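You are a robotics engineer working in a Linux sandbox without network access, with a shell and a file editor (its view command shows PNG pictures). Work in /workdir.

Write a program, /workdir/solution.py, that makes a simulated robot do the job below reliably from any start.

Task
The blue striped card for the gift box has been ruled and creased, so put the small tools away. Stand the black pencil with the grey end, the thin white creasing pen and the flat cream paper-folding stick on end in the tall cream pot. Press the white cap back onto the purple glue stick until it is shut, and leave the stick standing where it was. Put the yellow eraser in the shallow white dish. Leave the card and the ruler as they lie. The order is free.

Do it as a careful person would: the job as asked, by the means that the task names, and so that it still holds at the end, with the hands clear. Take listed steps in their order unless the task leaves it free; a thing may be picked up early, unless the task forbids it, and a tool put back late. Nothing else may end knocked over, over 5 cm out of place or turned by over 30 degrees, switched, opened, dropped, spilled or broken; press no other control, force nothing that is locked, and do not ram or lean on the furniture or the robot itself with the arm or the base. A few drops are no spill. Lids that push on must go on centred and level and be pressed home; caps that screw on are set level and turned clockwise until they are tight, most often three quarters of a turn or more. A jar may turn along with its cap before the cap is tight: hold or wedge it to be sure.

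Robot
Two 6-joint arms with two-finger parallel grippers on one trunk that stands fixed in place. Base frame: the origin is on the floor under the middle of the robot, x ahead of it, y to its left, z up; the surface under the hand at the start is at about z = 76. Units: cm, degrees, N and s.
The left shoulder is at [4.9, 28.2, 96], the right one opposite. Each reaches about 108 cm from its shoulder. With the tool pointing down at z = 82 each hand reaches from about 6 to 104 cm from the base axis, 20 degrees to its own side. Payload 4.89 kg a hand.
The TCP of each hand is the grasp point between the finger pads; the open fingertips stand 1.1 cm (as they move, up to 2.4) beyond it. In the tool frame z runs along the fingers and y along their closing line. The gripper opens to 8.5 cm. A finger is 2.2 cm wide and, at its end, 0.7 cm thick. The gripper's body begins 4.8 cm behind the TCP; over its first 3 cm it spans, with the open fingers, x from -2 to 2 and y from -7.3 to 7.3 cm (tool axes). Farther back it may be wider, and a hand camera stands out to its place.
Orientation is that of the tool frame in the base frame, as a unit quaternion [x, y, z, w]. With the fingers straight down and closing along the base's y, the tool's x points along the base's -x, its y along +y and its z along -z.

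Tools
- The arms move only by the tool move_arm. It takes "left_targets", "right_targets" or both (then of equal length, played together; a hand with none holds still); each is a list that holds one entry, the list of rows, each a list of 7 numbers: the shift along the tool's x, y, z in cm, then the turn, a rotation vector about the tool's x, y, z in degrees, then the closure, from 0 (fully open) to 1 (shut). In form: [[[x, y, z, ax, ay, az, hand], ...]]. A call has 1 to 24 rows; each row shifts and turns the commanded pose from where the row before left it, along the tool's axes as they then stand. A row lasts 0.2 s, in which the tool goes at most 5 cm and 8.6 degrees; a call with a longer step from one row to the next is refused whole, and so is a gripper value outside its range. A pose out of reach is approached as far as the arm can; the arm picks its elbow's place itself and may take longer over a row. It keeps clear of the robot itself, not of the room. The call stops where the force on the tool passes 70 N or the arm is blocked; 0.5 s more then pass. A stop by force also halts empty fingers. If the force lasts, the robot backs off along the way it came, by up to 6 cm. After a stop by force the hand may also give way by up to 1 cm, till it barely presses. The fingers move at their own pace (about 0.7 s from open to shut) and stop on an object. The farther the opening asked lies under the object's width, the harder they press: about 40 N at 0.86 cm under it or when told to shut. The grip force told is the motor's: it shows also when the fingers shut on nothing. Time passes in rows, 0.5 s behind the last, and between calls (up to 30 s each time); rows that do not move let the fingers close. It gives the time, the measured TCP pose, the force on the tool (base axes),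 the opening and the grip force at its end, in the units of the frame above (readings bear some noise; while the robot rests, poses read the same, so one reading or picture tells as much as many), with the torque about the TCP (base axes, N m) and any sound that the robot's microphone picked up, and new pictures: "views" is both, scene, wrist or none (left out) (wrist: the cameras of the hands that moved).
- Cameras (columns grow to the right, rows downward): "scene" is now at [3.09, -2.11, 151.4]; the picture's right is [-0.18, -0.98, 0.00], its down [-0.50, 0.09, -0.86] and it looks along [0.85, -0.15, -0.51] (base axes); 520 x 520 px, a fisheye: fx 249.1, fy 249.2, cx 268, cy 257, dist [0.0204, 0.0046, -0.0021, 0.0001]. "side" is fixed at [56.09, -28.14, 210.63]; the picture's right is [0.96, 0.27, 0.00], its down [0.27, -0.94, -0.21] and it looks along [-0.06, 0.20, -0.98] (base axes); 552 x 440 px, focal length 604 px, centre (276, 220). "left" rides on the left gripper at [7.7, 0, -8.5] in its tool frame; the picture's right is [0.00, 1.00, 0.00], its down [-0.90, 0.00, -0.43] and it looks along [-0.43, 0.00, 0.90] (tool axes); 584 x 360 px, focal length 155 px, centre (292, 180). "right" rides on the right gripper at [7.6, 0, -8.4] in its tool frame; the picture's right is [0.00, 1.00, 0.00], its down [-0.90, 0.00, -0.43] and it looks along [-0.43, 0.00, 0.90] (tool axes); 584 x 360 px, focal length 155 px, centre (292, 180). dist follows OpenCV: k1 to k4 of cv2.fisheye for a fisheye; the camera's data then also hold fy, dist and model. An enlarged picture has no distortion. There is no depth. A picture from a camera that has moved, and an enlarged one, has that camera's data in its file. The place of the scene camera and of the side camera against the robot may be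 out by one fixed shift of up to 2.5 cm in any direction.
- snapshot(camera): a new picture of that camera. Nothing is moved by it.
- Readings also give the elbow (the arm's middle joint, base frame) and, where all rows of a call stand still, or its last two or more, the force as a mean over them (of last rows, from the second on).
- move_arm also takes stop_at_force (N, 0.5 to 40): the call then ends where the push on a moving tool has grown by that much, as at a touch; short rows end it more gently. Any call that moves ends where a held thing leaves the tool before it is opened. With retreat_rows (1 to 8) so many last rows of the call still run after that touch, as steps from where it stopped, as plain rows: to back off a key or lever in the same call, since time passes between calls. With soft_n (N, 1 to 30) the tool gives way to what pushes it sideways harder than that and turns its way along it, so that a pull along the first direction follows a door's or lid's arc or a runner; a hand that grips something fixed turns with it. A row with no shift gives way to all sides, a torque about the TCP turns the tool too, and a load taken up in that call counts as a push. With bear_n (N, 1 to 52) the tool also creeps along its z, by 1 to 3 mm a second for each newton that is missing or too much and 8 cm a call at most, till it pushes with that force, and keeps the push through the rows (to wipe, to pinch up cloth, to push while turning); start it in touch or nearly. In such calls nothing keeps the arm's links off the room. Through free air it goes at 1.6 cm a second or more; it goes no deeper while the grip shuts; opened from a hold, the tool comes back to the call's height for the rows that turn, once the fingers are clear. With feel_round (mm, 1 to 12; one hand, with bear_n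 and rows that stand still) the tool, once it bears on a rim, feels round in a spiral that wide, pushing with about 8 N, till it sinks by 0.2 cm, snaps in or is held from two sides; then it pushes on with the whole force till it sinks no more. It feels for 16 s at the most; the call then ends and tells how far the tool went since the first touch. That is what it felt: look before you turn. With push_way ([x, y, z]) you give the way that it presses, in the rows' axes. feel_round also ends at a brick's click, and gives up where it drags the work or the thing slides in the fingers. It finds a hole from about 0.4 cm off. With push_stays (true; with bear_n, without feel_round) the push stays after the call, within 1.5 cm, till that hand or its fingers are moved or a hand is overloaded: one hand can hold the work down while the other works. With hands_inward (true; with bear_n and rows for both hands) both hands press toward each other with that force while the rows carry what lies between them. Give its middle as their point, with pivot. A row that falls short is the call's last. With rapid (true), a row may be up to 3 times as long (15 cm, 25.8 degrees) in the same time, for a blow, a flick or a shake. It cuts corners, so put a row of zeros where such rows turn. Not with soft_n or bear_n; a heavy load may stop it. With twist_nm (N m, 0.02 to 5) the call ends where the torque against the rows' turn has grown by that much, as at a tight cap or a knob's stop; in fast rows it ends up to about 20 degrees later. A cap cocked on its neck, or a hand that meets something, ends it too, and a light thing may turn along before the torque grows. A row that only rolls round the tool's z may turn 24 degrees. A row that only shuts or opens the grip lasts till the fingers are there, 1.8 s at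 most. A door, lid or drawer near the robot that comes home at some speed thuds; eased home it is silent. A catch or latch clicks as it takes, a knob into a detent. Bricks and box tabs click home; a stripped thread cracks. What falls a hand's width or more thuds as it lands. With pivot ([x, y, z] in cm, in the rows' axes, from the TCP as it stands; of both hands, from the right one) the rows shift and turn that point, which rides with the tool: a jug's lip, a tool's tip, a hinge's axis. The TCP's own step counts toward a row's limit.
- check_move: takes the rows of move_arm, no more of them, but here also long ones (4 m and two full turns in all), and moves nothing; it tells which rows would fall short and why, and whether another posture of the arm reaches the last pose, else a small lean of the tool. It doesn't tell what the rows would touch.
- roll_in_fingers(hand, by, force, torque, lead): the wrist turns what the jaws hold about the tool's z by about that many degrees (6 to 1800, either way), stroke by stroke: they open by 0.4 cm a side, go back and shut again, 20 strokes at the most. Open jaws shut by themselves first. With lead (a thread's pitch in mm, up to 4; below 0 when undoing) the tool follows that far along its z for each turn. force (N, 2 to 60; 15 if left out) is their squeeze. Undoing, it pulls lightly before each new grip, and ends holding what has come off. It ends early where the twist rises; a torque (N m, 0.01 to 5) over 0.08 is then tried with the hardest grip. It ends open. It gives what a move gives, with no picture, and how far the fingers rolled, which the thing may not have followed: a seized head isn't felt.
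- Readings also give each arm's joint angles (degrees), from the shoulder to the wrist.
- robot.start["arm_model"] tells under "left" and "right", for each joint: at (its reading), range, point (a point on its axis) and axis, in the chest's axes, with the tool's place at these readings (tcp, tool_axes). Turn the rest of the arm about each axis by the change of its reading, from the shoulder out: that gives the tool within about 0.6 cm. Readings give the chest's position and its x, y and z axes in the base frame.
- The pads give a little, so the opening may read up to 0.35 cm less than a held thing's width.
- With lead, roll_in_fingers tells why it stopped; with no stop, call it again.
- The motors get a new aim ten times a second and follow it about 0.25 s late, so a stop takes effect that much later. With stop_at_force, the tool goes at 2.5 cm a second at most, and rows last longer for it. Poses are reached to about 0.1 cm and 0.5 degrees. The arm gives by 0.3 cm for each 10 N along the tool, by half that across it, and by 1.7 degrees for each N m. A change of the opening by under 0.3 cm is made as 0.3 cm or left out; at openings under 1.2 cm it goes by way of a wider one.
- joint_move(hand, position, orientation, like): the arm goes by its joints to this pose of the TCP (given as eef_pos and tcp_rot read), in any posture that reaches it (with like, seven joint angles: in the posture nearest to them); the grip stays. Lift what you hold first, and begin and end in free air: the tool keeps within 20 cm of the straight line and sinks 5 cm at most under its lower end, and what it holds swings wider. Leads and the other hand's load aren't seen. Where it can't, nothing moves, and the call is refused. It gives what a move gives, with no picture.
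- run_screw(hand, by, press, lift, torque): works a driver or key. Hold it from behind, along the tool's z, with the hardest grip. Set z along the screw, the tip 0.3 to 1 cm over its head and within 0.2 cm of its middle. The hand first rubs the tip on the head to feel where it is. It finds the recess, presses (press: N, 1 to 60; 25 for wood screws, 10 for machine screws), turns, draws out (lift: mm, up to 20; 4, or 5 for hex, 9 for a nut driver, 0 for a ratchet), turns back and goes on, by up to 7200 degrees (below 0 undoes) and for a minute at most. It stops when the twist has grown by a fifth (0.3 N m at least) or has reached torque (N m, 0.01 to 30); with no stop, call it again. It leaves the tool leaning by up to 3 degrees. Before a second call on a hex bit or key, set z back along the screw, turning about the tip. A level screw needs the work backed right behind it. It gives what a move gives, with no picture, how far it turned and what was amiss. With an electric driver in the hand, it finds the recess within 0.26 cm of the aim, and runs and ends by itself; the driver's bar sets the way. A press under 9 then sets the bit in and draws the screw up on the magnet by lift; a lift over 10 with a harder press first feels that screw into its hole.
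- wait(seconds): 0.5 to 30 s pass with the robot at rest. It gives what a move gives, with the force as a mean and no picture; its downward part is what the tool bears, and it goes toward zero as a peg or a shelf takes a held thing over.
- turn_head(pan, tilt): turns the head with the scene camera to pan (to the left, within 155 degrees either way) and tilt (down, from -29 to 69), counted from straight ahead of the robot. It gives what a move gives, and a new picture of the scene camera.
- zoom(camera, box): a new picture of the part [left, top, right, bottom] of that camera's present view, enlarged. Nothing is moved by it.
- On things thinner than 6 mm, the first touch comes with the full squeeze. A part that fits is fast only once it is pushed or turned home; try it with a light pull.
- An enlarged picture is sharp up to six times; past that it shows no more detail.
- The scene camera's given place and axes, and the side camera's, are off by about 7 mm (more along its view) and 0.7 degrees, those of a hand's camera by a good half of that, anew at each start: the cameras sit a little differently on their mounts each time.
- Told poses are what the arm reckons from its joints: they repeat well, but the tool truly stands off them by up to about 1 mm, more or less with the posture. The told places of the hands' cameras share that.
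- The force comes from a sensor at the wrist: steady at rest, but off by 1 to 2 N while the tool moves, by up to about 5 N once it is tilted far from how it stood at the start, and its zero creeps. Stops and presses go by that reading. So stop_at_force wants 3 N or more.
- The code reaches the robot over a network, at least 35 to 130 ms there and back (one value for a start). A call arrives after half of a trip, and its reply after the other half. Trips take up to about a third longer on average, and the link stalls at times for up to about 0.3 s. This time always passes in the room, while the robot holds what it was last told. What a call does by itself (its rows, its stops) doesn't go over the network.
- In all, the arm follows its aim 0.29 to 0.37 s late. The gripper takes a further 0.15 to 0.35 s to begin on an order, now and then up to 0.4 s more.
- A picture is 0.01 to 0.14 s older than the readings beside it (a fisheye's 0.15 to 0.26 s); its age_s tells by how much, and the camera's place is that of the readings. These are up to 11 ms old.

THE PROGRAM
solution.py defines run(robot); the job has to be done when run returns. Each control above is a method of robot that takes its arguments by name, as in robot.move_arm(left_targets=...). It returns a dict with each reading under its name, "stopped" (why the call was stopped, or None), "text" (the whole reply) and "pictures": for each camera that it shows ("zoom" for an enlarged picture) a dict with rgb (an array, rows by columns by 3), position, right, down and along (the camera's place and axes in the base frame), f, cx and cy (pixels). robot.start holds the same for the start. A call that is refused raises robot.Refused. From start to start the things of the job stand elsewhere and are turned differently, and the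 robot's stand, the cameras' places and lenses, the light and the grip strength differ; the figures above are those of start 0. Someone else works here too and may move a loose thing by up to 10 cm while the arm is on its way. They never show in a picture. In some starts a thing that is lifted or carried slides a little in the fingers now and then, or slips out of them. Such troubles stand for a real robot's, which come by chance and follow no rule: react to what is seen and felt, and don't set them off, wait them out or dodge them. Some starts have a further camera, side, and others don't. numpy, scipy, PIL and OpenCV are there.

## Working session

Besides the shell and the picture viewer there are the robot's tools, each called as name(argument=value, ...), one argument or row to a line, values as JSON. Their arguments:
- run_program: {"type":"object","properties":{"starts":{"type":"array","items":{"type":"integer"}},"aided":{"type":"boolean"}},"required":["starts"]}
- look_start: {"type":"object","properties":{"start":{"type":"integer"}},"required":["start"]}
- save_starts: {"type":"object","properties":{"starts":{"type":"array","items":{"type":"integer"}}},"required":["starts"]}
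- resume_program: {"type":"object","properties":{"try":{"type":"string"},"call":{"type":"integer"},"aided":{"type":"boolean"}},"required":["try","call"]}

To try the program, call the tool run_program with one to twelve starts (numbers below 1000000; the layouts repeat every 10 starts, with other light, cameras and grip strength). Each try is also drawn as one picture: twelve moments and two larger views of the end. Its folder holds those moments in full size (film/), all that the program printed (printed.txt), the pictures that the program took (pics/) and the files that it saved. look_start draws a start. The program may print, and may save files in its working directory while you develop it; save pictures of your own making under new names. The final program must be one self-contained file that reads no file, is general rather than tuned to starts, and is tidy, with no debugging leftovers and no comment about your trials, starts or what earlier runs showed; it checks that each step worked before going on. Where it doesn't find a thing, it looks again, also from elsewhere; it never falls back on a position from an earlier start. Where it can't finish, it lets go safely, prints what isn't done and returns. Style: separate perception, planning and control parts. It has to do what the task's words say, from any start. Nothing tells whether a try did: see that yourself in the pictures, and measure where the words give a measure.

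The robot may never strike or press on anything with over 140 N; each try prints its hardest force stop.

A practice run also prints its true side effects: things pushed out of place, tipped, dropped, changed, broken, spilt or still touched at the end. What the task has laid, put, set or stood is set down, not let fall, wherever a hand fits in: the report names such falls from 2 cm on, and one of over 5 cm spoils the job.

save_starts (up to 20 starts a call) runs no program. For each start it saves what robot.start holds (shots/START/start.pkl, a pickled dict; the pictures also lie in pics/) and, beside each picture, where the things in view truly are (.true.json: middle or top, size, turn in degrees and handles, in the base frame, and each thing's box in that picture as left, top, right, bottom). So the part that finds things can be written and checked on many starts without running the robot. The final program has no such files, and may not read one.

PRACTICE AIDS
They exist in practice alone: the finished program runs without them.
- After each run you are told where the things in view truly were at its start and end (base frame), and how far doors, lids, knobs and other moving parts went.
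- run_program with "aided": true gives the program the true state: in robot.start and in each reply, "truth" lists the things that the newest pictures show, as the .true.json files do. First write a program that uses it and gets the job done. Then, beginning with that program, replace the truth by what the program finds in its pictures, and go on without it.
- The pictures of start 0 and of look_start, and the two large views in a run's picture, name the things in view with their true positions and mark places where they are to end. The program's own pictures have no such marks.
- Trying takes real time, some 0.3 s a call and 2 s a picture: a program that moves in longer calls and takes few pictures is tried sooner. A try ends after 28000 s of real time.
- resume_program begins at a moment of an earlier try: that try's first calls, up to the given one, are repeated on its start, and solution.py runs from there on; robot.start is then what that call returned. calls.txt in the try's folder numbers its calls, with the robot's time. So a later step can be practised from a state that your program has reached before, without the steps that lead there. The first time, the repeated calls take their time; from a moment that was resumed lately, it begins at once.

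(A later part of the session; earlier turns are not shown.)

```bash
cd /workdir/dev && cat parts/3_planning.py
```

```text
# ----------------------------------------------------------------------------
# Planning
# ----------------------------------------------------------------------------

HOVER = 4.0
POT_ENTRY = 11.0
OVERHANG = 6.0
REST = {"left": np.array([42.0, 30.0, 128.0, 0.0, -22.0]),
        "right": np.array([42.0, -30.0, 128.0, 0.0, -22.0])}
MIDDLE = np.array([55.0, 0.0, DESK])
YAWS = np.arange(-180.0, 180.0, 15.0)
UNUSABLE = 1e3

Grasp = namedtuple("Grasp", "side pose gap held")
Insertion = namedtuple("Insertion", "yaw lean foot")


class NoGrasp(Setback):
    """A thing cannot be taken, from where it lies, in a way that suits the step."""


def distance_to(thing, points):
    """How far points lie from a thing's surface; the pot and the dish are hollow."""
    length, width, thickness = thing.size
    offset = points - thing.centre
    along = offset @ thing.axis
    offset = offset - along[..., None] * thing.axis
    if thing.name in RODS or thing.name == "eraser":
        play = (width - thickness) / 2
        offset = offset - np.clip(offset @ thing.across, -play, play)[..., None] * thing.across
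        beyond = np.maximum(np.abs(along) - (length - thickness) / 2, 0)
        return np.hypot(np.linalg.norm(offset, axis=-1), beyond) - thickness / 2
    aside, beyond = np.linalg.norm(offset, axis=-1) - width / 2, np.abs(along) - length / 2
    if thing.name in ("pot", "dish"):
        aside = np.maximum(aside, -aside - (SIZES["pot"].width / 2 - POT_BORE))
    return np.hypot(np.maximum(aside, 0), np.maximum(beyond, 0)) + np.minimum(np.maximum(aside, beyond), 0)


def hanging_end(held):
    """The free end of a held rod and the direction to it, in the tool frame."""
    way = held.axis * np.sign(held.axis[0])
    return held.centre + way * held.size.length / 2, way


def pitch_to_hang(way):
    """The pitch at which this direction of the tool frame points straight down."""
    return -np.degrees(np.arctan2(way[0], way[2]))


def insertion_pose(held, pot, insertion, height):
    """The hand pose with the rod's end on the insertion line, at a height above the pot's foot."""
    end, way = hanging_end(held)
    slope = np.tan(np.radians(insertion.lean)) * level(insertion.yaw)
    place = pot.foot + insertion.foot + height * UP + (height - POT_FLOOR) * slope
    return pose_with(end, place, insertion.yaw, pitch_to_hang(way) + insertion.lean)


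def capping_pose(held, stick, yaw, aside, height, tilt):
    """The hand pose that puts the low inner lip of the tilted cap beside the stick's top edge."""
    pitch = pitch_to_hang(-held.axis)
    lip = held.foot + CAP_BORE * level(yaw) @ tool_axes(yaw, pitch)
    return pose_with(lip, stick.top + (NECK_RADIUS + aside) * level(yaw) + height * UP, yaw, pitch + tilt)


def resting_pose(held, spot, yaw, pitch):
    """The hand pose in which the held thing rests on a spot."""
    return pose_with(held.centre, spot + UP * held.extent(UP @ tool_axes(yaw, pitch)) / 2, yaw, pitch)


def adjusted(grasp, thing):
    """The pose of a grasp on a thing whose place has been measured anew."""
    planned = tool_axes(*grasp.pose[3:]) @ grasp.held.axis
    turn = wrap(2 * (heading(thing.axis) - heading(planned))) / 2 if abs(thing.axis[2]) < 0.5 else 0.0
    return pose_with(grasp.held.centre, thing.centre, grasp.pose[3] + turn, grasp.pose[4])


def rod_grasps(rod):
    """Poses that take a rod, with their costs: best by one end, so that it can hang from the raised hand."""
    ways = [(0.0, 20, 0.0), (0.0, 12, 0.7), (0.0, 4, 2.5), (0.0, 30, 3.0), (1.2, 20, 3.0), (1.2, 10, 3.5),
            (5.0, 0, 8.0), (5.0, 30, 8.0)]
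    for sense, (further_in, pitch, cost) in itertools.product((1, -1), ways):
        by_point = sense < 0 and rod.name != "folding stick"
        inset = further_in + ({"pen": 2.5, "pencil": 2.2}[rod.name] if by_point else 1.5)
        place = rod.centre - sense * rod.axis * (rod.size.length / 2 - inset)
        yaw, corner = heading(-sense * rod.axis), [-FINGER_HALF_WIDTH, 0, FINGERTIP]
        yield pose_with(corner, np.r_[place[:2], DESK + 0.1], yaw, pitch), cost + 0.8 * by_point + 0.3 * (sense < 0)


def eraser_grasps(eraser):
    for turn, pitch in itertools.product((0, 90, 180, 270), (0, -15, 15, -30, 30)):
        place = np.r_[eraser.centre[:2], DESK + 0.25 + FINGER_HALF_WIDTH * abs(np.sin(np.radians(pitch)))]
        pose = pose_with([0, 0, FINGERTIP], place, heading(eraser.axis) + turn, pitch)
        yield pose, abs(pitch) / 10 + turn % 180 / 30


def cap_grasps(cap):
    """Poses that take an upright cap clear of its rim, and any other so that it can be given a quarter turn."""
    if cap.upright:
        return [(pose_with([0, 0, FINGERTIP], cap.foot + 0.75 * UP, yaw, 0), 0.0) for yaw in YAWS]
    turned = [(heading(cap.axis), 45), (heading(-cap.axis), -45)] if cap.axis[2] > -0.5 else grid(YAWS, (45, -45))
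    return [(pose_with([0, 0, FINGERTIP - 0.3], cap.centre, yaw, pitch), 0.0) for yaw, pitch in turned]


GRASPS = {"cap": cap_grasps, "eraser": eraser_grasps, **dict.fromkeys(RODS, rod_grasps)}


class Planner:
    """Chooses grasps, places and paths by reach and by clearance."""

    def __init__(self, world, arms):
        self.world, self.arms = world, arms
        self.failed_grasps = []
        self.resting = {arm.side: other.kinematics.spheres(REST[other.side], 2.5)
                        for arm, other in itertools.permutations(arms.values())}

    def clearance(self, side, poses, gap, held=None, ignore=()):
        """For each pose: the joint angles, their slack, and the free room round hand, load and arm."""
        joints, slack, links = self.arms[side].kinematics.solve(poses)
        spheres = hand_spheres(gap) if held is None else np.vstack([hand_spheres(gap), held.spheres()])
        points = np.concatenate([carried(poses, spheres), links], axis=1)
        radii = np.r_[spheres[:, 3], np.full(links.shape[1], LINK_RADIUS)]
        bulky = radii > 1.2
        room = np.where(bulky, points[..., 2] - DESK, np.inf)
        room[:, len(spheres):] -= SIZES["pot"].length
        room = np.minimum(room, points[..., 1] - self.world.corner[1] + OVERHANG)
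        for name, thing in self.world.things.items():
            if name not in ignore:
                room = np.minimum(room, distance_to(thing, points))
        for *centre, radius in self.resting[side][self.resting[side][:, 3] > 4.0]:
            room[:, bulky] = np.minimum(room[:, bulky], np.linalg.norm(points[:, bulky] - centre, axis=-1) - radius)
        return joints, slack, (room - radii).min(axis=1)

    def costs(self, side, sequences, gap, ignore=()):
        """The cost of each sequence of poses: low where it is easy to reach and well clear."""
        sequences = np.array(sequences)
        poses = sequences.reshape(-1, 5)
        joints, slack, room = self.clearance(side, poses, gap, ignore=ignore)
        cost = (3.0 / np.clip(room, 0.1, 4.0) + 30.0 / np.clip(slack, 1.0, 30.0) + np.abs(joints[:, 5]) / 300.0
                + self.clutter_cost(poses, gap) + UNUSABLE * ((slack < 4.0) | (room < 0.1)))
        return cost.reshape(sequences.shape[:2]).max(axis=1)

    def clutter_cost(self, poses, gap):
        """A cost for coming near places that other things may fill."""
        spheres = hand_spheres(gap)
        room = cKDTree(self.world.clutter).query(carried(poses, spheres), distance_upper_bound=6.0)[0]
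        return 2.0 * np.clip(1.5 - (room - spheres[:, 3]).min(axis=1), 0, 2.5)

    def grasps(self, thing):
        """The usable grasps of a thing as (cost, grasp), the best first."""
        poses, extra = map(np.array, zip(*GRASPS[thing.name](thing)))
        holds = [thing.in_tool(pose[:3], tool_axes(*pose[3:])) for pose in poses]
        widths = np.round([held.extent(CLOSING) for held in holds], 1)
        sequences = poses[:, None] + np.outer((0, HOVER, 2 * HOVER), np.r_[UP, 0, 0])
        extra = extra + 3.0 * self.hidden(thing, sequences[:, 1])
        found = []
        for side, width, (play, tight) in itertools.product(self.arms, set(widths), ((1.8, 0.0), (0.8, 1.0))):
            costs = self.costs(side, sequences, width + play, ignore=[thing.name]) + extra + tight
            for failed in self.failed_grasps:
                alike = np.linalg.norm(poses[:, :3] - failed.pose[:3], axis=1) < 2.5
                costs += 1.5 * (alike & (np.abs(wrap(poses[:, 3] - failed.pose[3])) < 40)) * (1 + (side == failed.side))
            found += [(costs[i], Grasp(side, poses[i], width + play, holds[i]))
                      for i in np.flatnonzero((widths == width) & (costs < UNUSABLE))]
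        return sorted(found, key=lambda entry: entry[0])

    def hidden(self, thing, poses):
        """The share of a thing that others hide from the hand camera in each pose."""
        eyes = carried(poses, np.array([[7.7, 0, -8.5]]))[:, None]
        sight = eyes + np.linspace(0, 1, 20)[:, None] * (np.linspace(thing.foot, thing.top, 5)[:, None] - eyes)
        blocked = np.zeros(sight.shape[:2], bool)
        for name in set(STANDING) & set(self.world.things) - {thing.name}:
            blocked |= distance_to(self.world[name], sight).min(axis=2) < 1.2
        return blocked.mean(axis=1)

    def best_grasp(self, thing, onward):
        """The grasp that costs least together with the best of the ways that onward(grasp) lists."""
        lowest, best, counts = UNUSABLE, None, Counter()
        for cost, grasp in self.grasps(thing):
            counts[grasp.side] += 1
            cost += 0.7 * self.at_rest(grasp.side)
            if cost < lowest and (counts[grasp.side] <= 3 or best is None):
                cost += min((entry[0] for entry in onward(grasp)), default=UNUSABLE)
                if cost < lowest:
                    lowest, best = cost, grasp
        if best is None:
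            raise Setback(f"there is no way to grasp the {thing.name}")
        return best

    def insertions(self, side, held, pot, failed=()):
        """Straight ways for a held rod down into the pot, past its contents, as (cost, way)."""
        radius, play = held.size.thickness / 2, (held.size.width - held.size.thickness) / 2
        yaws, leans, forth, lanes = grid(YAWS, (3, 7, 11, 15, 19), np.arange(-1.5, 1.6, 0.5),
                                         np.arange(-1.8, 1.9, 0.3)).T
        ahead, aside = level(yaws), level(yaws + 90.0)
        feet = forth[:, None] * ahead + lanes[:, None] * aside
        slopes = UP + np.tan(np.radians(leans))[:, None] * ahead
        line = pot.foot + POT_FLOOR * UP + feet[:, None] + np.arange(0.2, 14, 0.6)[:, None] * slopes[:, None]
        line = np.concatenate([line + lane * aside[:, None] for lane in {-play, 0.0, play}], axis=1)
        to_wall = POT_BORE - np.linalg.norm((line - pot.centre)[..., :2], axis=-1)
        room = np.where(line[..., 2] < pot.top[2] + 0.5, to_wall, np.inf).min(axis=1) - radius
        cost = 1.0 / np.clip(room, 0.05, 0.7) + UNUSABLE * (room < 0.2) + (19 - leans) / 12
        for name in RODS:
            if name != held.name and self.world.at_home(name):
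                room = distance_to(self.world[name], line).min(axis=1) - radius
                cost += 5.0 * np.clip(0.7 - room, 0, None)
        for way in failed:
            cost += 6.0 * np.clip(1.5 - np.linalg.norm(feet - way.foot, axis=1), 0, None)
        per_yaw = len(yaws) // len(YAWS)
        best = (np.argsort(cost.reshape(len(YAWS), -1))[:, :10] + per_yaw * np.arange(len(YAWS))[:, None]).ravel()
        ways = [Insertion(yaws[i], leans[i], feet[i]) for i in best]
        sequences = [[insertion_pose(held, pot, way, height) for height in (POT_FLOOR, 2.2, 4.0, 11.0)]
                     for way in ways]
        cost = cost[best] + 0.6 * self.costs(side, sequences, held.size.width + 0.8, ignore=[held.name])
        return [(cost[i], ways[i]) for i in np.argsort(cost) if cost[i] < UNUSABLE / 2]

    def yaws(self, side, poses_at, gap, ignore=(), in_view=None):
        """The usable headings for a step, as (cost, yaw); poses_at gives the step's poses at a heading."""
        sequences = np.array([poses_at(yaw) for yaw in YAWS])
        costs = self.costs(side, sequences, gap, ignore) + np.abs(wrap(YAWS - self.arms[side].pose[3])) / 200.0
        if in_view is not None:
            costs += 4.0 * self.hidden(in_view, sequences[:, 0])
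        return [(costs[i], YAWS[i]) for i in np.argsort(costs) if costs[i] < UNUSABLE]

    def open_places(self, side, held, pitch):
        """Poses that set the held thing down where both hands can get at it, as (cost, pose)."""
        places = grid(np.arange(-10, 15, 4), np.arange(-16, 17, 4), YAWS[::2])
        poses = np.array([resting_pose(held, MIDDLE + (x, y, 0), yaw, pitch) for x, y, yaw in places])
        points = carried(poses, held.spheres())
        costs = self.costs(side, poses[:, None], FULL_GAP / 2, [held.name]) + np.linalg.norm(places[:, :2], axis=1) / 8
        costs += 3.0 * np.clip(3.5 - cKDTree(self.world.clutter).query(points)[0].min(axis=1), 0, None)
        for name in set(self.world.things) - {held.name}:
            wanted = 8.0 if name in STANDING else 4.0
            costs += 12.0 * np.clip(1 - distance_to(self.world[name], points).min(axis=1) / wanted, 0, None)
        return [(costs[i], poses[i]) for i in np.argsort(costs) if costs[i] < UNUSABLE]

    def viewpoint(self, sides, tool_point, place, pitches=(0, -20, 20, -40), in_view=None):
        """The best side and pose that have a place at this point of the tool frame."""
        options = []
        for side, pitch in itertools.product(sides, pitches):
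            yaws = self.yaws(side, lambda yaw: [pose_with(tool_point, place, yaw, pitch)], FULL_GAP, in_view=in_view)
            options += [(cost + abs(pitch) / 10 + 0.7 * self.at_rest(side), side, yaw, pitch) for cost, yaw in yaws]
        if not options:
            raise Setback("there is no place to look from")
        _, side, yaw, pitch = min(options)
        return side, pose_with(tool_point, place, yaw, pitch)

    def first_reachable(self, side, options, pose_of):
        """The first of the (cost, option) pairs to whose pose there is a path."""
        for _, option in options[:60]:
            if self.path(side, pose_of(option)):
                return option
        raise Setback(f"the {side} hand has no way to where its load belongs")

    def at_rest(self, side):
        return np.linalg.norm(self.arms[side].pose[:3] - REST[side][:3]) < 1.0

    def path(self, side, goal):
        """Waypoints up, across and down to the goal; none if no such path is clear."""
        arm = self.arms[side]
        start, gap = arm.pose, max(arm.gap, FULL_GAP * (1 - arm.closure))
        ends = self.clearance(side, np.array([start, goal]), gap, arm.held)[2]
        turn = wrap(goal[3] - start[3])
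        roomy = np.r_[60.0, np.sign(REST[side][1]) * 12.0]
        heights = [21, 28, 34, 16, 13] if arm.held is None else [11, 14, 18, 22, 28, 34]
        if np.linalg.norm(goal[:2] - start[:2]) < 2.5 and abs(turn) < 20.0:
            heights.insert(0, 0)
        for detour, height, turn in itertools.product((False, True), heights, (turn, turn - np.copysign(360.0, turn))):
            end = np.r_[goal[:3], start[3] + turn, goal[4]]
            top = max(DESK + height, min(start[2], end[2]))
            across = [at_height(start, max(top, start[2])), at_height(end, max(top, end[2]))]
            if detour:
                across[1:1] = [np.r_[roomy, top, start[3], 0.0], np.r_[roomy, top, end[3], 0.0]]
            waypoints = np.array([start, *across, end])
            legs = [np.linspace(a, b, 2 + int(np.linalg.norm((b - a) / [1.5, 1.5, 1.5, 6, 6])))
                    for a, b in zip(waypoints, waypoints[1:])]
            poses = np.vstack(legs)
            joints, slack, room = self.clearance(side, poses, gap, arm.held)
            from_ends = np.linalg.norm(poses[:, None, :3] - waypoints[[0, -1], :3], axis=-1)
            needed = np.minimum(2.0, (ends - 0.3 + 0.2 * from_ends).min(axis=1))
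            needed[:len(legs[0])] = min(0.3, ends[0] - 0.1)
            needed[-len(legs[-1]):] = min(0.3, ends[1] - 0.1)
            if np.all(room >= needed) and slack[1:].min() > 2.0 and np.abs(np.diff(joints, axis=0)).max() < 25.0:
                return list(waypoints[1:])
        return []
```

```bash
cd /workdir/dev && cat parts/4_control.py parts/5_job.py
```

```text
# ----------------------------------------------------------------------------
# Control
# ----------------------------------------------------------------------------

class Arm:
    """Moves one hand and keeps track of its commanded pose and its readings."""

    def __init__(self, robot, side):
        self.robot, self.side = robot, side
        self.kinematics = Kinematics(robot.start["arm_model"][side], np.array(robot.start["chest position"]))
        self.reply = robot.start
        self.aim, self.aim_axes = self.position, self.axes
        self.closure = 1.0 - min(self.gap / FULL_GAP, 1.0)
        self.held = None

    @property
    def position(self):
        return np.array(self.reply[f"{self.side}_eef_pos"], float)

    @property
    def axes(self):
        return Rotation.from_quat(self.reply[f"{self.side}_tcp_rot"]).as_matrix()

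    @property
    def gap(self):
        return float(self.reply[f"{self.side}_finger_gap"])

    @property
    def push(self):
        """How hard the tool presses down."""
        return float(self.reply[f"{self.side}_wrist_force"][2])

    @property
    def pose(self):
        """The commanded hand pose."""
        x, y, z = self.aim_axes.T
        return np.r_[self.aim, heading(y) - 90.0, np.degrees(np.arctan2(x[2], -z[2]))]

    @property
    def load(self):
        """The held thing in the base frame."""
        return self.held.in_base(self.position, self.axes)

    def to_base(self, points):
        return self.position + np.asarray(points) @ self.axes.T

    def heard(self, sound):
        return any(line.startswith("heard") and sound in line for line in self.reply["text"].splitlines())

    def move(self, *waypoints, step=4.0, turn=7.5, rest=0, touch=None):
        """Go through the waypoints. With a touch force given, tell whether a touch ended the move."""
        poses, last = [], self.pose
        whole_turns = 360.0 * np.round((waypoints[0][3] - last[3]) / 360.0)
        last[3] += whole_turns
        for pose in waypoints:
            change = pose - last
            rows = max(np.linalg.norm(change[:3]) / step, np.linalg.norm(change[3:]) / turn)
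            if rows > 0.002:
                shares = np.ones(int(np.ceil(rows)))
                if step > 1.0 and rows > 0.5:
                    shares = np.r_[0.4, shares, 0.3]
                poses += [last + share * change for share in np.cumsum(shares) / shares.sum()]
            last = pose
        poses += [last] * (rest or int(not poses))
        options = {} if touch is None else {"stop_at_force": touch}
        for chunk in np.array_split(np.array(poses), -(-len(poses) // 24)):
            stopped = self.send(chunk, options)
            if stopped and touch is not None and "force" in stopped:
                return True
            if stopped:
                raise Setback(f"the {self.side} arm stopped: {stopped}")
        return False

    def feel_along(self, waypoints):
        """Creep through the waypoints until the tool is stopped twice on the way to one of them."""
        for pose in waypoints:
            if all(self.move(pose, step=0.11, turn=1.3, touch=4.0) for _ in range(2)):
                return

    def send(self, poses, options):
        """Run one call; tell why it ended early, if it did."""
        rows, position, axes = [], self.aim, self.aim_axes
        for pose in poses:
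            new_axes = tool_axes(pose[3], pose[4])
            turn = Rotation.from_matrix(axes.T @ new_axes).as_rotvec(degrees=True)
            rows.append([float(v) for v in (*((pose[:3] - position) @ axes), *turn, self.closure)])
            position, axes = pose[:3], new_axes
        self.command(self.robot.move_arm, **{f"{self.side}_targets": [rows]}, **options)
        stopped = self.reply["stopped"]
        if not stopped and np.linalg.norm(self.position - position) > 0.6 + abs(self.push) / 15.0:
            stopped = "it fell short"
        turned_as_told = Rotation.from_matrix(axes.T @ self.axes).magnitude() < np.radians(1.0)
        self.aim = self.position if stopped else position
        self.aim_axes = axes if turned_as_told or not stopped else self.axes
        return stopped

    def command(self, control, **arguments):
        try:
            self.reply = control(**arguments)
        except self.robot.Refused as refusal:
            raise Setback(f"the {self.side} arm refused: {refusal}") from refusal

    def swing_to(self, pose):
        """Go to a pose in free air by the joints, into the posture that the planner counts on."""
        joints = np.insert(self.kinematics.solve(pose[None])[0][0], 2, 0.0)
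        self.command(self.robot.joint_move, hand=self.side, position=pose[:3].tolist(), like=joints.tolist(),
                     orientation=Rotation.from_matrix(tool_axes(*pose[3:])).as_quat().tolist())
        self.aim, self.aim_axes = self.position, self.axes

    def travel(self, waypoints):
        """Move through free air, and take up what the commanded pose has drifted by."""
        self.move(*waypoints, step=4.0 if self.held is None else 3.0)
        error = self.position - self.aim
        if np.linalg.norm(error) > 0.12:
            self.aim = self.aim + 0.8 * error
            self.move(waypoints[-1])

    def set_gap(self, gap):
        self.closure = float(np.clip(1.0 - gap / FULL_GAP, 0.0, 1.0))
        self.move(self.pose, rest=3)

    def release(self, play):
        self.held = None
        self.set_gap(self.gap + play)



# ----------------------------------------------------------------------------
# The job
# ----------------------------------------------------------------------------

ROUNDS = 3
ATTEMPTS = 4
SCANS = 2
AS_PLANNED = 0.6
SCAN_SPOTS = grid((50, 82), (-35, 0, 35), [DESK])

# Where in the tool frame a thing's middle is best looked at.
VIEWPOINTS = {"pot": (4.0, 0, 16.5), "dish": (4.0, 0, 12.0), "glue stick": (-2.0, 0, 11.0), "desk": (3.0, 0, 25.0)}

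# The tilted cap hooks its low lip over the stick's neck, rights itself and slides down: (aside, height, tilt).
CAP_READY = (1.2, 1.5, 0)
CAP_TILTED = (0.5, 0.5, 20)
HOOKING = [(0.5, -0.2, 20), (-0.2, -0.2, 20), (-0.2, -0.2, 10), (-0.2, -0.2, 0), (-0.1, -0.7, 0), (0.0, -1.15, 0)]
CAP_PRESSED = (0.0, -CAP_TRAVEL - 0.8, 0)
SEATED = 0.5


def tries(failure, count=6):
    """Count the turns of a loop that breaks off as soon as one of them works."""
    yield from range(count)
    raise Setback(failure)


class Job:
    """Runs the steps, checks each of them and mends what went wrong."""

    def __init__(self, robot):
        self.world = World()
        self.arms = {side: Arm(robot, side) for side in REST}
        self.eyes = Eyes(robot, self.world, self.arms)
        self.planner = Planner(self.world, self.arms)
        self.grasp = None
        self.scans = 0

    def run(self):
        """Do the job; tell the names of the things that are not where they belong."""
        steps = {"cap": self.shut_glue, "eraser": self.put_in_dish, **dict.fromkeys(RODS, self.stand_in_pot)}
        self.rest_both()
        self.eyes.calibrate()
        self.take_stock()
        for _ in range(ROUNDS):
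            if self.undone():
                for name in self.undone():
                    self.persist(steps[name], name)
                self.take_stock()
        return self.undone()

    def undone(self):
        return [name for name in HOMES if not self.world.done(name)]

    def persist(self, step, name):
        for _ in range(ATTEMPTS):
            if self.world.done(name) or {name, HOMES[name]} & set(self.world.missing()):
                return
            try:
                self.grasp = None
                try:
                    step(name)
                except NoGrasp:
                    self.bring_out(name)
            except Setback as setback:
                print(f"Setback with the {name}: {setback}.")
                self.recover()

    # Moving about and looking

    def go(self, arm, goal, watch=None):
        """Travel to a goal; tell whether the watched thing and the tall ones near it are where they were planned."""
        self.rest(next(other for other in self.arms.values() if other is not arm))
        if arm.held is None and not self.planner.path(arm.side, goal):
            self.rest(arm)
        path = self.planner.path(arm.side, goal)
        if not path:
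            raise Setback(f"the {arm.side} arm has no clear path")
        for stretch in [path[:-1], path[-1:]] if watch and path[-2][2] - goal[2] > 5.0 else [path]:
            arm.travel(stretch)
            if watch and self.anything_moved(arm, watch):
                return False
        return True

    def anything_moved(self, arm, *watched):
        near = [name for name, thing in self.world.things.items()
                if name in STANDING and np.linalg.norm((thing.centre - arm.position)[:2]) < 2 * STRAY]
        return max([self.eyes.track(name) for name in sorted({*watched, *near})], default=0.0) > AS_PLANNED

    def rest(self, arm):
        """Bring a hand to its place above the desk, from where it sees all of it."""
        if self.planner.at_rest(arm.side):
            return
        path = self.planner.path(arm.side, REST[arm.side])
        with suppress(Setback):
            arm.travel(path or [at_height(arm.pose, max(arm.pose[2], DESK + 28.0))])
        if not self.planner.at_rest(arm.side):
            arm.swing_to(REST[arm.side])

    def rest_both(self):
        for arm in sorted(self.arms.values(), key=lambda arm: arm.pose[2]):
            self.rest(arm)
            arm.set_gap(FULL_GAP)

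    def take_stock(self):
        """Survey the desk, and look for what is missing where it belongs and then from lower down."""
        self.rest_both()
        self.eyes.survey()
        for home in {HOMES[name] for name in self.world.missing() if name in HOMES}:
            with suppress(Setback):
                self.inspect(home, self.arms)
        self.scans += bool(self.world.missing())
        for spot in SCAN_SPOTS:
            if self.world.missing() and self.scans <= SCANS:
                with suppress(Setback):
                    side, pose = self.planner.viewpoint(self.arms, VIEWPOINTS["desk"], spot, pitches=[15])
                    self.go(self.arms[side], pose)
                    self.eyes.scan(self.arms[side], spot, 24.0)

    def inspect(self, home, sides):
        """Measure the pot, the dish or the glue stick from above, with what is in it or on it."""
        for _ in tries(f"the {home} does not stay put"):
            thing = self.world[home]
            side, pose = self.planner.viewpoint(sides, VIEWPOINTS[home], thing.centre, in_view=thing)
            arm = self.arms[side]
            self.go(arm, pose)
            if self.eyes.measure(arm, home) < 2.5:
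                return self.eyes.contents(arm, home)

    # Taking and leaving things

    def pick(self, name, onward):
        """Take a thing with the hand and the grasp that suit the ways that onward(grasp) lists."""
        for _ in tries(f"the {name} does not stay put"):
            grasp = self.grasp = self.planner.best_grasp(self.world[name], onward)
            arm = self.arms[grasp.side]
            arm.closure = 1 - grasp.gap / FULL_GAP
            if self.go(arm, shifted(grasp.pose, HOVER * UP), name) and self.eyes.measure(arm, name) < AS_PLANNED:
                break
        thing = self.world[name]
        pose = adjusted(grasp, thing)
        if arm.move(shifted(pose, (HOVER - 1.0) * UP), shifted(pose, 0.4 * UP), step=0.5, touch=4.0):
            raise Setback(f"the fingers met something above the {name}")
        if name in RODS:
            arm.move(shifted(pose, -0.6 * UP), step=0.12, touch=3.0)
            arm.move(shifted(arm.pose, 0.08 * UP))
        else:
            arm.move(pose, step=0.2, touch=4.0)
        arm.set_gap(0.0)
        if not EMPTY_GAP < arm.gap < thing.extent(arm.axes[:, 1]) + 0.45:
            arm.set_gap(grasp.gap)
            raise Setback(f"the fingers did not close on the {name}")
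        arm.held = self.world.things.pop(name).in_tool(arm.position, arm.axes)
        arm.move(shifted(arm.pose, 3.0 * UP), step=1.0)
        self.check_held(arm)
        self.anything_moved(arm, *set(STANDING) & set(self.world.things))
        return arm

    def check_held(self, arm, look=True):
        if arm.gap < EMPTY_GAP:
            raise Setback(f"the {arm.held.name} is no longer in the hand")
        if look and arm.held.name != "eraser":
            self.eyes.measure_held(arm)

    @staticmethod
    def lower(arm, pose):
        """Lower the load until it touches down; tell how far above the pose it did."""
        if not arm.move(shifted(pose, 1.0 * UP), step=0.5, touch=3.5):
            arm.move(shifted(pose, -0.6 * UP), step=0.15, touch=3.0)
        return arm.position[2] - pose[2]

    def leave(self, arm, play, retreat):
        """Open the fingers and draw the hand back."""
        self.world.place(arm.load)
        arm.release(play)
        arm.move(shifted(arm.pose, retreat), step=0.8)

    def confirm(self, arm, name):
        """See that a thing is where it belongs: from where the hand is, else from above."""
        if name not in self.eyes.contents(arm, HOMES[name]) and name not in self.inspect(HOMES[name], [arm.side]):
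            del self.world.things[name]
            raise Setback(f"the {name} does not show at the {HOMES[name]}")

    def recover(self):
        """Put back what a hand still holds, and see how things stand."""
        if self.grasp is not None:
            self.planner.failed_grasps.append(self.grasp)
        for arm in self.arms.values():
            if arm.held is not None:
                with suppress(Setback):
                    arm.set_gap(0.0)
                    self.check_held(arm, look=False)
                    with suppress(Setback):
                        self.go(arm, shifted(self.grasp.pose, HOVER * UP))
                    self.lower(arm, at_height(arm.pose, self.grasp.pose[2]))
                arm.release(1.0)
        self.take_stock()

    # The steps

    def bring_out(self, name):
        """Move a thing to an open place; a cap on its side or upside down gets a quarter turn on the way."""
        def places(hand):
            return self.planner.open_places(hand.side, hand.held, hand.pose[4] * (-1 if name == "cap" else 1))

        arm = self.pick(name, places)
        pose = self.planner.first_reachable(arm.side, places(arm), partial(shifted, shift=HOVER * UP))
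        self.go(arm, shifted(pose, HOVER * UP))
        if self.lower(arm, pose) > 1.0:
            raise Setback(f"the {name} met something above the desk")
        self.leave(arm, 1.2, HOVER * UP)

    def stand_in_pot(self, name):
        def ways(hand):
            return self.planner.insertions(hand.side, hand.held, pot, blocked)

        def pose_at(way, height=POT_ENTRY):
            return insertion_pose(arm.held, pot, way, height)

        pot, blocked = self.world["pot"], []
        if name in self.inspect("pot", [self.planner.best_grasp(self.world[name], ways).side]):
            return
        pot = self.world["pot"]
        arm = self.pick(name, ways)
        for _ in tries(f"the {name} does not go down into the pot"):
            if pot.distance(self.world["pot"]) > AS_PLANNED:
                self.inspect("pot", [arm.side])
                pot = self.world["pot"]
            way = self.planner.first_reachable(arm.side, ways(arm), pose_at)
            if not self.go(arm, pose_at(way), "pot"):
                continue
            self.check_held(arm)
            if not arm.move(pose_at(way, POT_ENTRY - 1.0), pose_at(way, POT_FLOOR + 0.9), step=0.4, touch=3.0):
                arm.move(pose_at(way, POT_FLOOR - 1.0), step=0.15, touch=3.0)
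            self.check_held(arm, look=False)
            if self.eyes.track("pot") < 1.5:
                if arm.position[2] < pose_at(way, POT_FLOOR + 1.3)[2]:
                    break
                blocked.append(way)
            arm.move(pose_at(way), step=1.0)
        self.leave(arm, 0.8, -4.0 * arm.axes[:, 2])
        self.confirm(arm, name)

    def put_in_dish(self, name):
        def pose_at(held, yaw):
            normals = np.array([held.across, np.cross(held.axis, held.across)])
            down = max([*normals, *-normals], key=lambda normal: normal[2])
            return resting_pose(held, self.world["dish"].foot + DISH_FLOOR * UP, yaw, pitch_to_hang(down))

        def poses(hand):
            def way_down(yaw):
                return [shifted(pose_at(hand.held, yaw), rise * UP) for rise in (8, 4, 0)]

            yaws = self.planner.yaws(hand.side, way_down, hand.held.extent(CLOSING) + 1.0, [name])
            return [(cost, pose_at(hand.held, yaw)) for cost, yaw in yaws]

        arm = self.pick(name, poses)
        for _ in tries(f"the {name} does not go down into the dish"):
            pose = self.planner.first_reachable(arm.side, poses(arm), partial(shifted, shift=4.5 * UP))
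            if self.go(arm, shifted(pose, 4.5 * UP), "dish"):
                self.check_held(arm)
                if self.lower(arm, pose) < 1.5 and self.eyes.track("dish") < 2.0:
                    break
                arm.move(shifted(pose, 4.5 * UP), step=1.5)
        self.leave(arm, 0.9, 6.0 * UP)
        self.confirm(arm, name)

    def shut_glue(self, name):
        if self.world.cap_depth() > SEATED:
            self.press_cap(self.arms)
        elif self.world[name].upright:
            self.fit_cap()
        else:
            self.bring_out(name)

    def fit_cap(self):
        def yaws(hand):
            def stages(yaw):
                return [capping_pose(hand.held, stick, yaw, *stage) for stage in (CAP_READY, *HOOKING, CAP_PRESSED)]

            stick = self.world["glue stick"]
            return self.planner.yaws(hand.side, stages, 4.0, ["cap", "glue stick"], stick)

        def pose_at(yaw, stage=CAP_READY):
            return capping_pose(arm.held, self.world["glue stick"], yaw, *stage)

        arm = self.pick("cap", yaws)
        for _ in tries("the cap does not go onto the glue stick"):
            yaw = self.planner.first_reachable(arm.side, yaws(arm), pose_at)
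            if not self.go(arm, pose_at(yaw), "glue stick"):
                continue
            self.check_held(arm)
            if self.eyes.measure(arm, "glue stick") > AS_PLANNED:
                continue
            ready, tilted, pressed = (pose_at(yaw, stage) for stage in (CAP_READY, CAP_TILTED, CAP_PRESSED))
            arm.move(tilted, step=0.8, turn=4.0)
            arm.feel_along([pose_at(yaw, stage) for stage in HOOKING])
            if arm.load.foot[2] < self.world["glue stick"].top[2] - SEATED and self.eyes.track("glue stick") < 1.5:
                break
            arm.move(at_height(arm.pose, ready[2]), step=0.3)
        arm.move(pressed, step=0.1, rest=2)
        snapped = arm.heard("snap")
        arm.move(shifted(arm.pose, 0.5 * UP), step=0.3)
        self.leave(arm, 2.0, HOVER * UP)
        self.confirm(arm, "cap")
        if not snapped and self.world.cap_depth() > SEATED:
            self.press_cap([arm.side])

    def press_cap(self, sides):
        """Press a seated cap home with the shut fingertips."""
        for _ in tries("the glue stick does not stay put"):
            stick = self.world["glue stick"]
            side, pose = self.planner.viewpoint(sides, (0, 0, FINGERTIP + HOVER), stick.top, [0], stick)
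            arm = self.arms[side]
            if self.go(arm, pose, "glue stick") and self.eyes.measure(arm, "glue stick") < AS_PLANNED:
                break
        pose = shifted(pose, self.world["glue stick"].top - stick.top)
        arm.set_gap(0.0)
        arm.move(shifted(pose, -1.5 * UP))
        arm.move(shifted(pose, -(HOVER + 0.6) * UP), step=0.12, touch=28.0)
        arm.move(pose, step=0.5)
        arm.set_gap(FULL_GAP / 2)
        self.confirm(arm, "cap")


def run(robot):
    job = Job(robot)
    try:
        job.run()
    except Setback as setback:
        print(f"Giving up: {setback}.")
    with suppress(Setback):
        job.rest_both()
    for name in job.undone():
        print(f"Not done: the {name} is not {'home on' if name == 'cap' else 'in'} the {HOMES[name]}.")
```

```bash
cd /workdir/dev && cat parts/2a_camera.py parts/2c_eyes.py
```

```text
# ----------------------------------------------------------------------------
# Perception: cameras and pictures
# ----------------------------------------------------------------------------

MAX_ZOOM = 6.0
TILE_OVERLAP = 0.1
EDGE_DIRECTIONS = 8

# A colour is one or more ranges of pinkness, of warmth and of brightness against the surroundings.
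LIT = (-0.8, 3.0)
COLOURS = {
    "white": [((-0.05, 0.07), (-0.07, 0.19), LIT)],
    "cream": [((-0.05, 0.09), (0.07, 0.36), LIT)],
    "mirrored white": [((-0.02, 0.18), (-0.04, 0.26), LIT)],
    "shaded white": [((-0.13, 0.04), (0.0, 0.6), (-3.0, 0.0))],
    "yellow": [((-2.0, 0.03), (0.33, 4.0), LIT)],
    "purple": [((0.27, 2.0), (-1.0, 0.03), (-1.2, 3.0))],
    "rose": [((0.24, 0.7), (0.19, 0.56), LIT)],
    "grey": [((-0.06, 0.13), (-0.45, 0.14), (-3.0, 0.0))],
    "black": [((-0.06, 0.22), (-0.45, 0.2), (-3.0, -0.4)), ((-0.06, 0.5), (-0.2, 0.35), (-3.0, -1.0))],
    "desk": [((0.16, 0.33), (0.08, 0.31), LIT)],
    "card": [((-0.06, 0.01), (-0.22, -0.02), LIT)],
}
COLOURS["bare"] = COLOURS["desk"] + COLOURS["card"]
COLOUR_SLACK = np.array([0.06, 0.08, 0.25], np.float32)


def colour_match(tints, colour):
    """How well tints suit a colour, from 0 to 1."""
    misses = [(np.maximum(low - tints, tints - high) / COLOUR_SLACK).max(axis=-1)
              for low, high in np.array(COLOURS[colour], np.float32).transpose(0, 2, 1)]
    return np.clip(1 - np.min(misses, axis=0), 0, 1)


@dataclass(frozen=True)
class Pinhole:
    """A camera's place, its axes as rows (right, down, along), focal length and picture centre."""
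    position: np.ndarray
    axes: np.ndarray
    focal: float
    centre: np.ndarray

    @classmethod
    def of(cls, picture):
        axes = np.array([picture["right"], picture["down"], picture["along"]], float)
        return cls(np.array(picture["position"], float), axes, picture["f"], np.array([picture["cx"], picture["cy"]]))

    def project(self, points):
        local = (points - self.position) @ self.axes.T
        return self.centre + self.focal * local[..., :2] / np.maximum(local[..., 2:], 0.1)

    def rays(self, pixels):
        return unit((pixels - self.centre) / self.focal @ self.axes[:2] + self.axes[2])

    def pixels_per_cm(self, points):
        return self.focal / np.maximum((points - self.position) @ self.axes[2], 1.0)

    def doubt(self, point):
        """How far off a thing on the desk may seem from here."""
        offset = self.position - point
        return 0.15 + 0.014 * (offset @ offset) / max(offset[2], 3.0)


class View:
    """A picture with its camera, and the spheres of the robot that hide a part of it."""
    CELL = 4

    def __init__(self, rgb, lens, blockers=()):
        self.rgb, self.lens = rgb, lens
        self.size = np.array(rgb.shape[1::-1])
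        rays = lens.rays(np.dstack(np.meshgrid(*(np.arange(0, side, self.CELL) for side in self.size))))
        self.clear = np.ones(rays.shape[:2], bool)
        for *centre, radius in blockers:
            offset = centre - lens.position
            self.clear &= rays @ offset < np.sqrt(max(offset @ offset - radius ** 2, 0))

    @cached_property
    def tints(self):
        red, green, blue = cv2.split(np.log(cv2.GaussianBlur(self.rgb + np.float32(24), (0, 0), 0.8)))
        brightness = np.maximum.reduce([red, green, blue])
        return np.dstack([(red + blue) / 2 - green, red - blue, brightness - cv2.blur(brightness, (201, 201))])

    @cached_property
    def edge_distances(self):
        """For each direction, how far each pixel lies from an edge that runs that way."""
        dx, dy = (cv2.Sobel(cv2.GaussianBlur(self.rgb, (0, 0), 1.2), cv2.CV_16S, *way) for way in ((1, 0), (0, 1)))
        edges = cv2.Canny(dx, dy, 18, 30, L2gradient=True) > 0
        doubled_angle = np.angle(-((dx[edges] + 1j * dy[edges]) ** 2).sum(axis=1))
        distances = []
        for direction in np.linspace(0, 2 * np.pi, EDGE_DIRECTIONS, endpoint=False):
            empty = np.ones(edges.shape, np.uint8)
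            empty[edges] = np.cos(doubled_angle - direction) < 0.75
            distances.append(cv2.distanceTransform(empty, cv2.DIST_L2, 3))
        return np.minimum(distances, 1e3)

    def pixels(self, points):
        """The rows and columns at which points appear, and whether they are in sight."""
        exact = self.lens.project(points)
        column, row = np.moveaxis(np.clip(exact, 0, self.size - 1).astype(int), -1, 0)
        inside = (np.abs(exact[..., 0] - column) < 1) & (np.abs(exact[..., 1] - row) < 1)
        return row, column, inside & self.clear[row // self.CELL, column // self.CELL]

    def colour_match(self, points, colour):
        row, column, in_sight = self.pixels(points)
        return colour_match(self.tints[row, column], colour), in_sight

    def edge_match(self, points, onward, tolerance):
        """How near the points lie to edges that run toward the onward points, from 0 to 1."""
        row, column, in_sight = self.pixels(points)
        run = self.lens.project(onward) - self.lens.project(points)
        direction = np.round(heading(run) * EDGE_DIRECTIONS / 180).astype(int) % EDGE_DIRECTIONS
        allowed = np.hypot(1.3, tolerance * self.lens.pixels_per_cm(points))
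        return 1 / (1 + (self.edge_distances[direction, row, column] / allowed) ** 2), in_sight


class Camera:
    """A hand camera. It takes enlarged pictures of a part of the room and joins them."""

    def __init__(self, robot, arm, other_arm):
        self.robot, self.arm, self.other_arm = robot, arm, other_arm
        picture = robot.start["pictures"][arm.side]
        lens = Pinhole.of(picture)
        self.size = np.array(picture["rgb"].shape[1::-1])
        self.mount = replace(lens, position=(lens.position - arm.position) @ arm.axes, axes=lens.axes @ arm.axes)
        self.correction = np.zeros(3)

    @property
    def lens(self):
        return replace(self.mount, position=self.arm.to_base(self.mount.position),
                       axes=self.mount.axes @ self.arm.axes.T)

    def faces(self, point):
        pixel = self.lens.project(point)
        return bool(np.all((pixel > 0) & (pixel < self.size)))

    def blockers(self):
        """Spheres round the fingers, their load and the other arm."""
        spheres = finger_spheres(self.arm.gap)
        if self.arm.held is not None:
            spheres = np.vstack([spheres, self.arm.held.spheres()])
        return np.vstack([np.c_[self.arm.to_base(spheres[:, :3]), spheres[:, 3]],
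                          self.other_arm.kinematics.spheres(self.other_arm.pose, 0.5)])

    def look(self, points, tiles=(1, 1), past_hand=True):
        """A view of these points, joined from so many pictures across and down."""
        pixels = np.clip(self.lens.project(points), 0, self.size)
        low, high = pixels.min(axis=0), pixels.max(axis=0)
        cover = 1 + (np.array(tiles) - 1) * (1 - TILE_OVERLAP)
        tile = self.size * max(((high - low) / (cover * self.size)).max(), 1 / MAX_ZOOM)
        extent = np.minimum(tile * cover, self.size)
        low = np.clip((low + high - extent) / 2, 0, self.size - extent)
        corners = itertools.product(*map(np.linspace, low, low + extent - tile, tiles))
        pictures = [self.robot.zoom(camera=self.arm.side, box=[int(v) for v in (*corner, *(corner + tile))])
                    ["pictures"]["zoom"] for corner in corners]
        lens = Pinhole.of(pictures[0])
        lens = replace(lens, position=lens.position + self.arm.axes @ self.correction)
        rgb = pictures[0]["rgb"] if len(pictures) == 1 else join_pictures(pictures)
        return View(rgb, lens, self.blockers() if past_hand else ())


def join_pictures(pictures):
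    """Blend overlapping pictures into the first one's pixel grid."""
    first = Pinhole.of(pictures[0])
    height, width = pictures[0]["rgb"].shape[:2]
    weight = (np.outer(np.bartlett(height), np.bartlett(width)) + 1e-4)[..., None]
    scales = [first.focal / picture["f"] for picture in pictures]
    warps = [np.c_[scale * np.eye(2), first.centre - scale * Pinhole.of(picture).centre]
             for scale, picture in zip(scales, pictures)]
    size = tuple(int(v) for v in warps[-1] @ [width - 8, height - 8, 1])
    total = sum(cv2.warpAffine(np.dstack([picture["rgb"] * weight, weight]).astype(np.float32), warp, size)
                for picture, warp in zip(pictures, warps))
    return (total[..., :3] / np.maximum(total[..., 3:], 1e-6)).round().astype(np.uint8)


# ----------------------------------------------------------------------------
# Perception: keeping track of the desk
# ----------------------------------------------------------------------------

SEEN = 0.42
SURE = 0.58
STRAY = 12.0
SURVEYED = {"left": grid((33, 102), (-30, 58), [DESK]), "right": grid((33, 102), (-58, 30), [DESK])}


def desk_corner(view):
    """Where the desk's colour begins, along x and along y."""
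    steps = np.arange(20.0, 70.0, 0.5), np.arange(-85.0, -15.0, 0.5)
    match, in_sight = view.colour_match(grid(*steps, [DESK]), "desk")
    votes = ((match - 0.4) * in_sight).reshape(len(steps[0]), -1)
    inside = votes[::-1, ::-1].cumsum(axis=0).cumsum(axis=1)[::-1, ::-1]
    row, column = np.unravel_index(np.argmax(inside), inside.shape)
    return np.array([steps[0][row], steps[1][column]])


def clutter_hull(views, world):
    """Points over the desk that all views leave open to be filled by other things than the job's."""
    columns = world.resting_spots(world.corner, FAR_CORNER, 0.8)[:, None] + np.outer(np.arange(0.5, 10.0), UP)
    filled = np.ones(columns.shape[:2], bool)
    for view in views:
        known = np.zeros(view.rgb.shape[:2], np.uint8)
        for thing in world.things.values():
            cv2.fillConvexPoly(known, cv2.convexHull(view.lens.project(thing.surroundings(0.9)).astype(np.int32)), 1)
        row, column, in_sight = view.pixels(columns)
        filled &= in_sight & (known[row, column] == 0) & (view.colour_match(columns, "bare")[0] < 0.1)
    return columns[np.logical_and.accumulate(filled, axis=1)]


class Eyes:
    """Takes pictures with the hand cameras and brings the world up to date."""

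    def __init__(self, robot, world, arms):
        self.world = world
        self.cameras = {arm.side: Camera(robot, arm, other) for arm, other in itertools.permutations(arms.values())}
        self.doubts = defaultdict(float)
        self.sightings = {}
        self.illusions = defaultdict(list)

    def calibrate(self):
        """Find each camera's true place from its view of the open fingers."""
        for camera in self.cameras.values():
            pads = camera.arm.to_base(grid((-1.3, 1.3), (-5.6, 5.6), (-2.8, 1.5)))
            camera.correction = camera.correction + mount_error(camera.look(pads, past_hand=False), camera.arm)

    def note(self, thing, view):
        """Take a sighting unless it agrees with a closer one; tell by how much the known pose changes.

        A camera errs alike each time it looks from one place, so its last sighting from there shows small moves.
        """
        old, doubt = self.world.things.get(thing.name), view.lens.doubt(thing.centre)
        change, tolerance = np.inf if old is None else old.distance(thing), doubt + self.doubts[thing.name]
        viewpoint = (thing.name, *view.lens.position.round())
        if viewpoint in self.sightings:
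            tolerance *= 2 * (self.sightings[viewpoint].distance(thing) < 0.8)
        self.sightings[viewpoint] = thing
        if change < tolerance and doubt > self.doubts[thing.name] + 0.25:
            return 0.0
        self.world.place(thing)
        self.doubts[thing.name] = doubt
        return change

    def survey(self):
        """Look over the whole desk with both hands at rest."""
        views = {side: camera.look(SURVEYED[side], tiles=(3, 2)) for side, camera in self.cameras.items()}
        self.world.corner = desk_corner(views["right"])
        for name in (*STANDING, *HOMES):
            found = self.search(name, views.values(), self.world.corner, FAR_CORNER)
            if not (found or name in STANDING or self.world.at_home(name)):
                self.world.things.pop(name, None)
        self.world.clutter = clutter_hull(views.values(), self.world)

    def scan(self, arm, spot, reach):
        """Look for the missing things round a spot."""
        view = self.cameras[arm.side].look(spot + grid((-reach, reach), (-reach, reach), [0]), tiles=(2, 2))
        for name in self.world.missing():
            self.search(name, [view], spot - reach, spot + reach)

    def search(self, name, views, low, high):
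        """Find a thing between two corners, best where all views agree; tell whether it is there."""
        spots = self.world.resting_spots(low, high, GRID)
        needed, best = SURE + 0.05 if self.world.at_home(name) else SEEN, None
        for view in views:
            for score, thing in search_desk(view, name, spots, least=0.8):
                score *= 0.7 ** sum(np.linalg.norm(thing.centre - place) < 3.0 for place in self.illusions[name])
                if score > needed:
                    support = [fit_on_desk(other, thing, 0.7).score for other in views if other is not view]
                    score = (2 * score + min([score, *support])) / 3
                if score > needed:
                    needed, best = score, (thing, view)
        if best:
            self.note(*best)
        return bool(best)

    def find_near(self, view, old, reach):
        """The best match of a thing at its known place or, if clearly so, near it."""
        spots = self.world.resting_spots(old.centre - reach, old.centre + reach, GRID)
        there, near = fit_on_desk(view, old, 0.5), best_match(search_desk(view, old.name, spots))
        return near if near.score > max(SURE - 0.05, there.score + 0.02) else there

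    def track(self, name):
        """Follow a thing that may have been moved; tell by how much its known pose changes."""
        old, gone = self.world[name], False
        for camera in sorted(self.cameras.values(), key=lambda camera: camera.lens.doubt(old.centre)):
            if camera.faces(old.centre):
                view = camera.look(old.surroundings(STRAY))
                match = self.find_near(view, old, STRAY)
                if match.score > SEEN:
                    return self.note(match.thing, view)
                desk, in_sight = view.colour_match(old.surroundings(-old.size.width / 4), "desk")
                gone = gone or (desk * in_sight).mean() > 0.9
        if gone:
            raise Setback(f"the {name} has gone from its place")
        return 0.0

    def measure(self, arm, name):
        """Measure a thing from close by; tell by how much its known pose changes."""
        old = self.world[name]
        view = self.cameras[arm.side].look(old.surroundings(1.5))
        match = self.find_near(view, old, 2.5)
        if match.score > (SEEN if name in STANDING else SURE - 0.05):
            self.doubts[name] = STRAY
            return self.note(match.thing, view)
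        change = self.track(name)
        if change < 1.0:
            self.illusions[name].append(old.centre)
            raise Setback(f"the {name} cannot be made out from close by")
        return change

    def measure_held(self, arm):
        """Bring the held thing's pose in the hand up to date."""
        view = self.cameras[arm.side].look(arm.load.surroundings(1.5), past_hand=False)
        match = fit_in_hand(view, arm)
        if match.score > SEEN:
            arm.held = match.thing.in_tool(arm.position, arm.axes)

    def contents(self, arm, home):
        """Look what is in the pot, in the dish or on the glue stick, and how; tell the names."""
        thing, seen = self.world[home], []
        reach = np.vstack([thing.surroundings(2.0), thing.top + grid((-5, 5), (-5, 5), [7]) * (home == "pot")])
        view = self.cameras[arm.side].look(reach)
        for name in [name for name in HOMES if HOMES[name] == home]:
            expected = self.world.at_home(name)
            if home == "pot":
                guesses = [self.world[name]] if expected else [Thing.along(name, thing.top, way) for way in (UP, -UP)]
                match = best_match(search_pot(view, guess, thing) for guess in guesses)
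            elif home == "dish":
                spots = self.world.resting_spots(thing.centre - 2.5, thing.centre + 2.5, GRID)
                match = best_match(search_desk(view, name, spots))
            else:
                match = fit_on_stick(view, fit_on_desk(view, thing, 0.3).thing)
            if match.score > (SEEN if expected and name != "cap" else SURE):
                self.world.place(match.thing)
                seen.append(name)
        return seen
```

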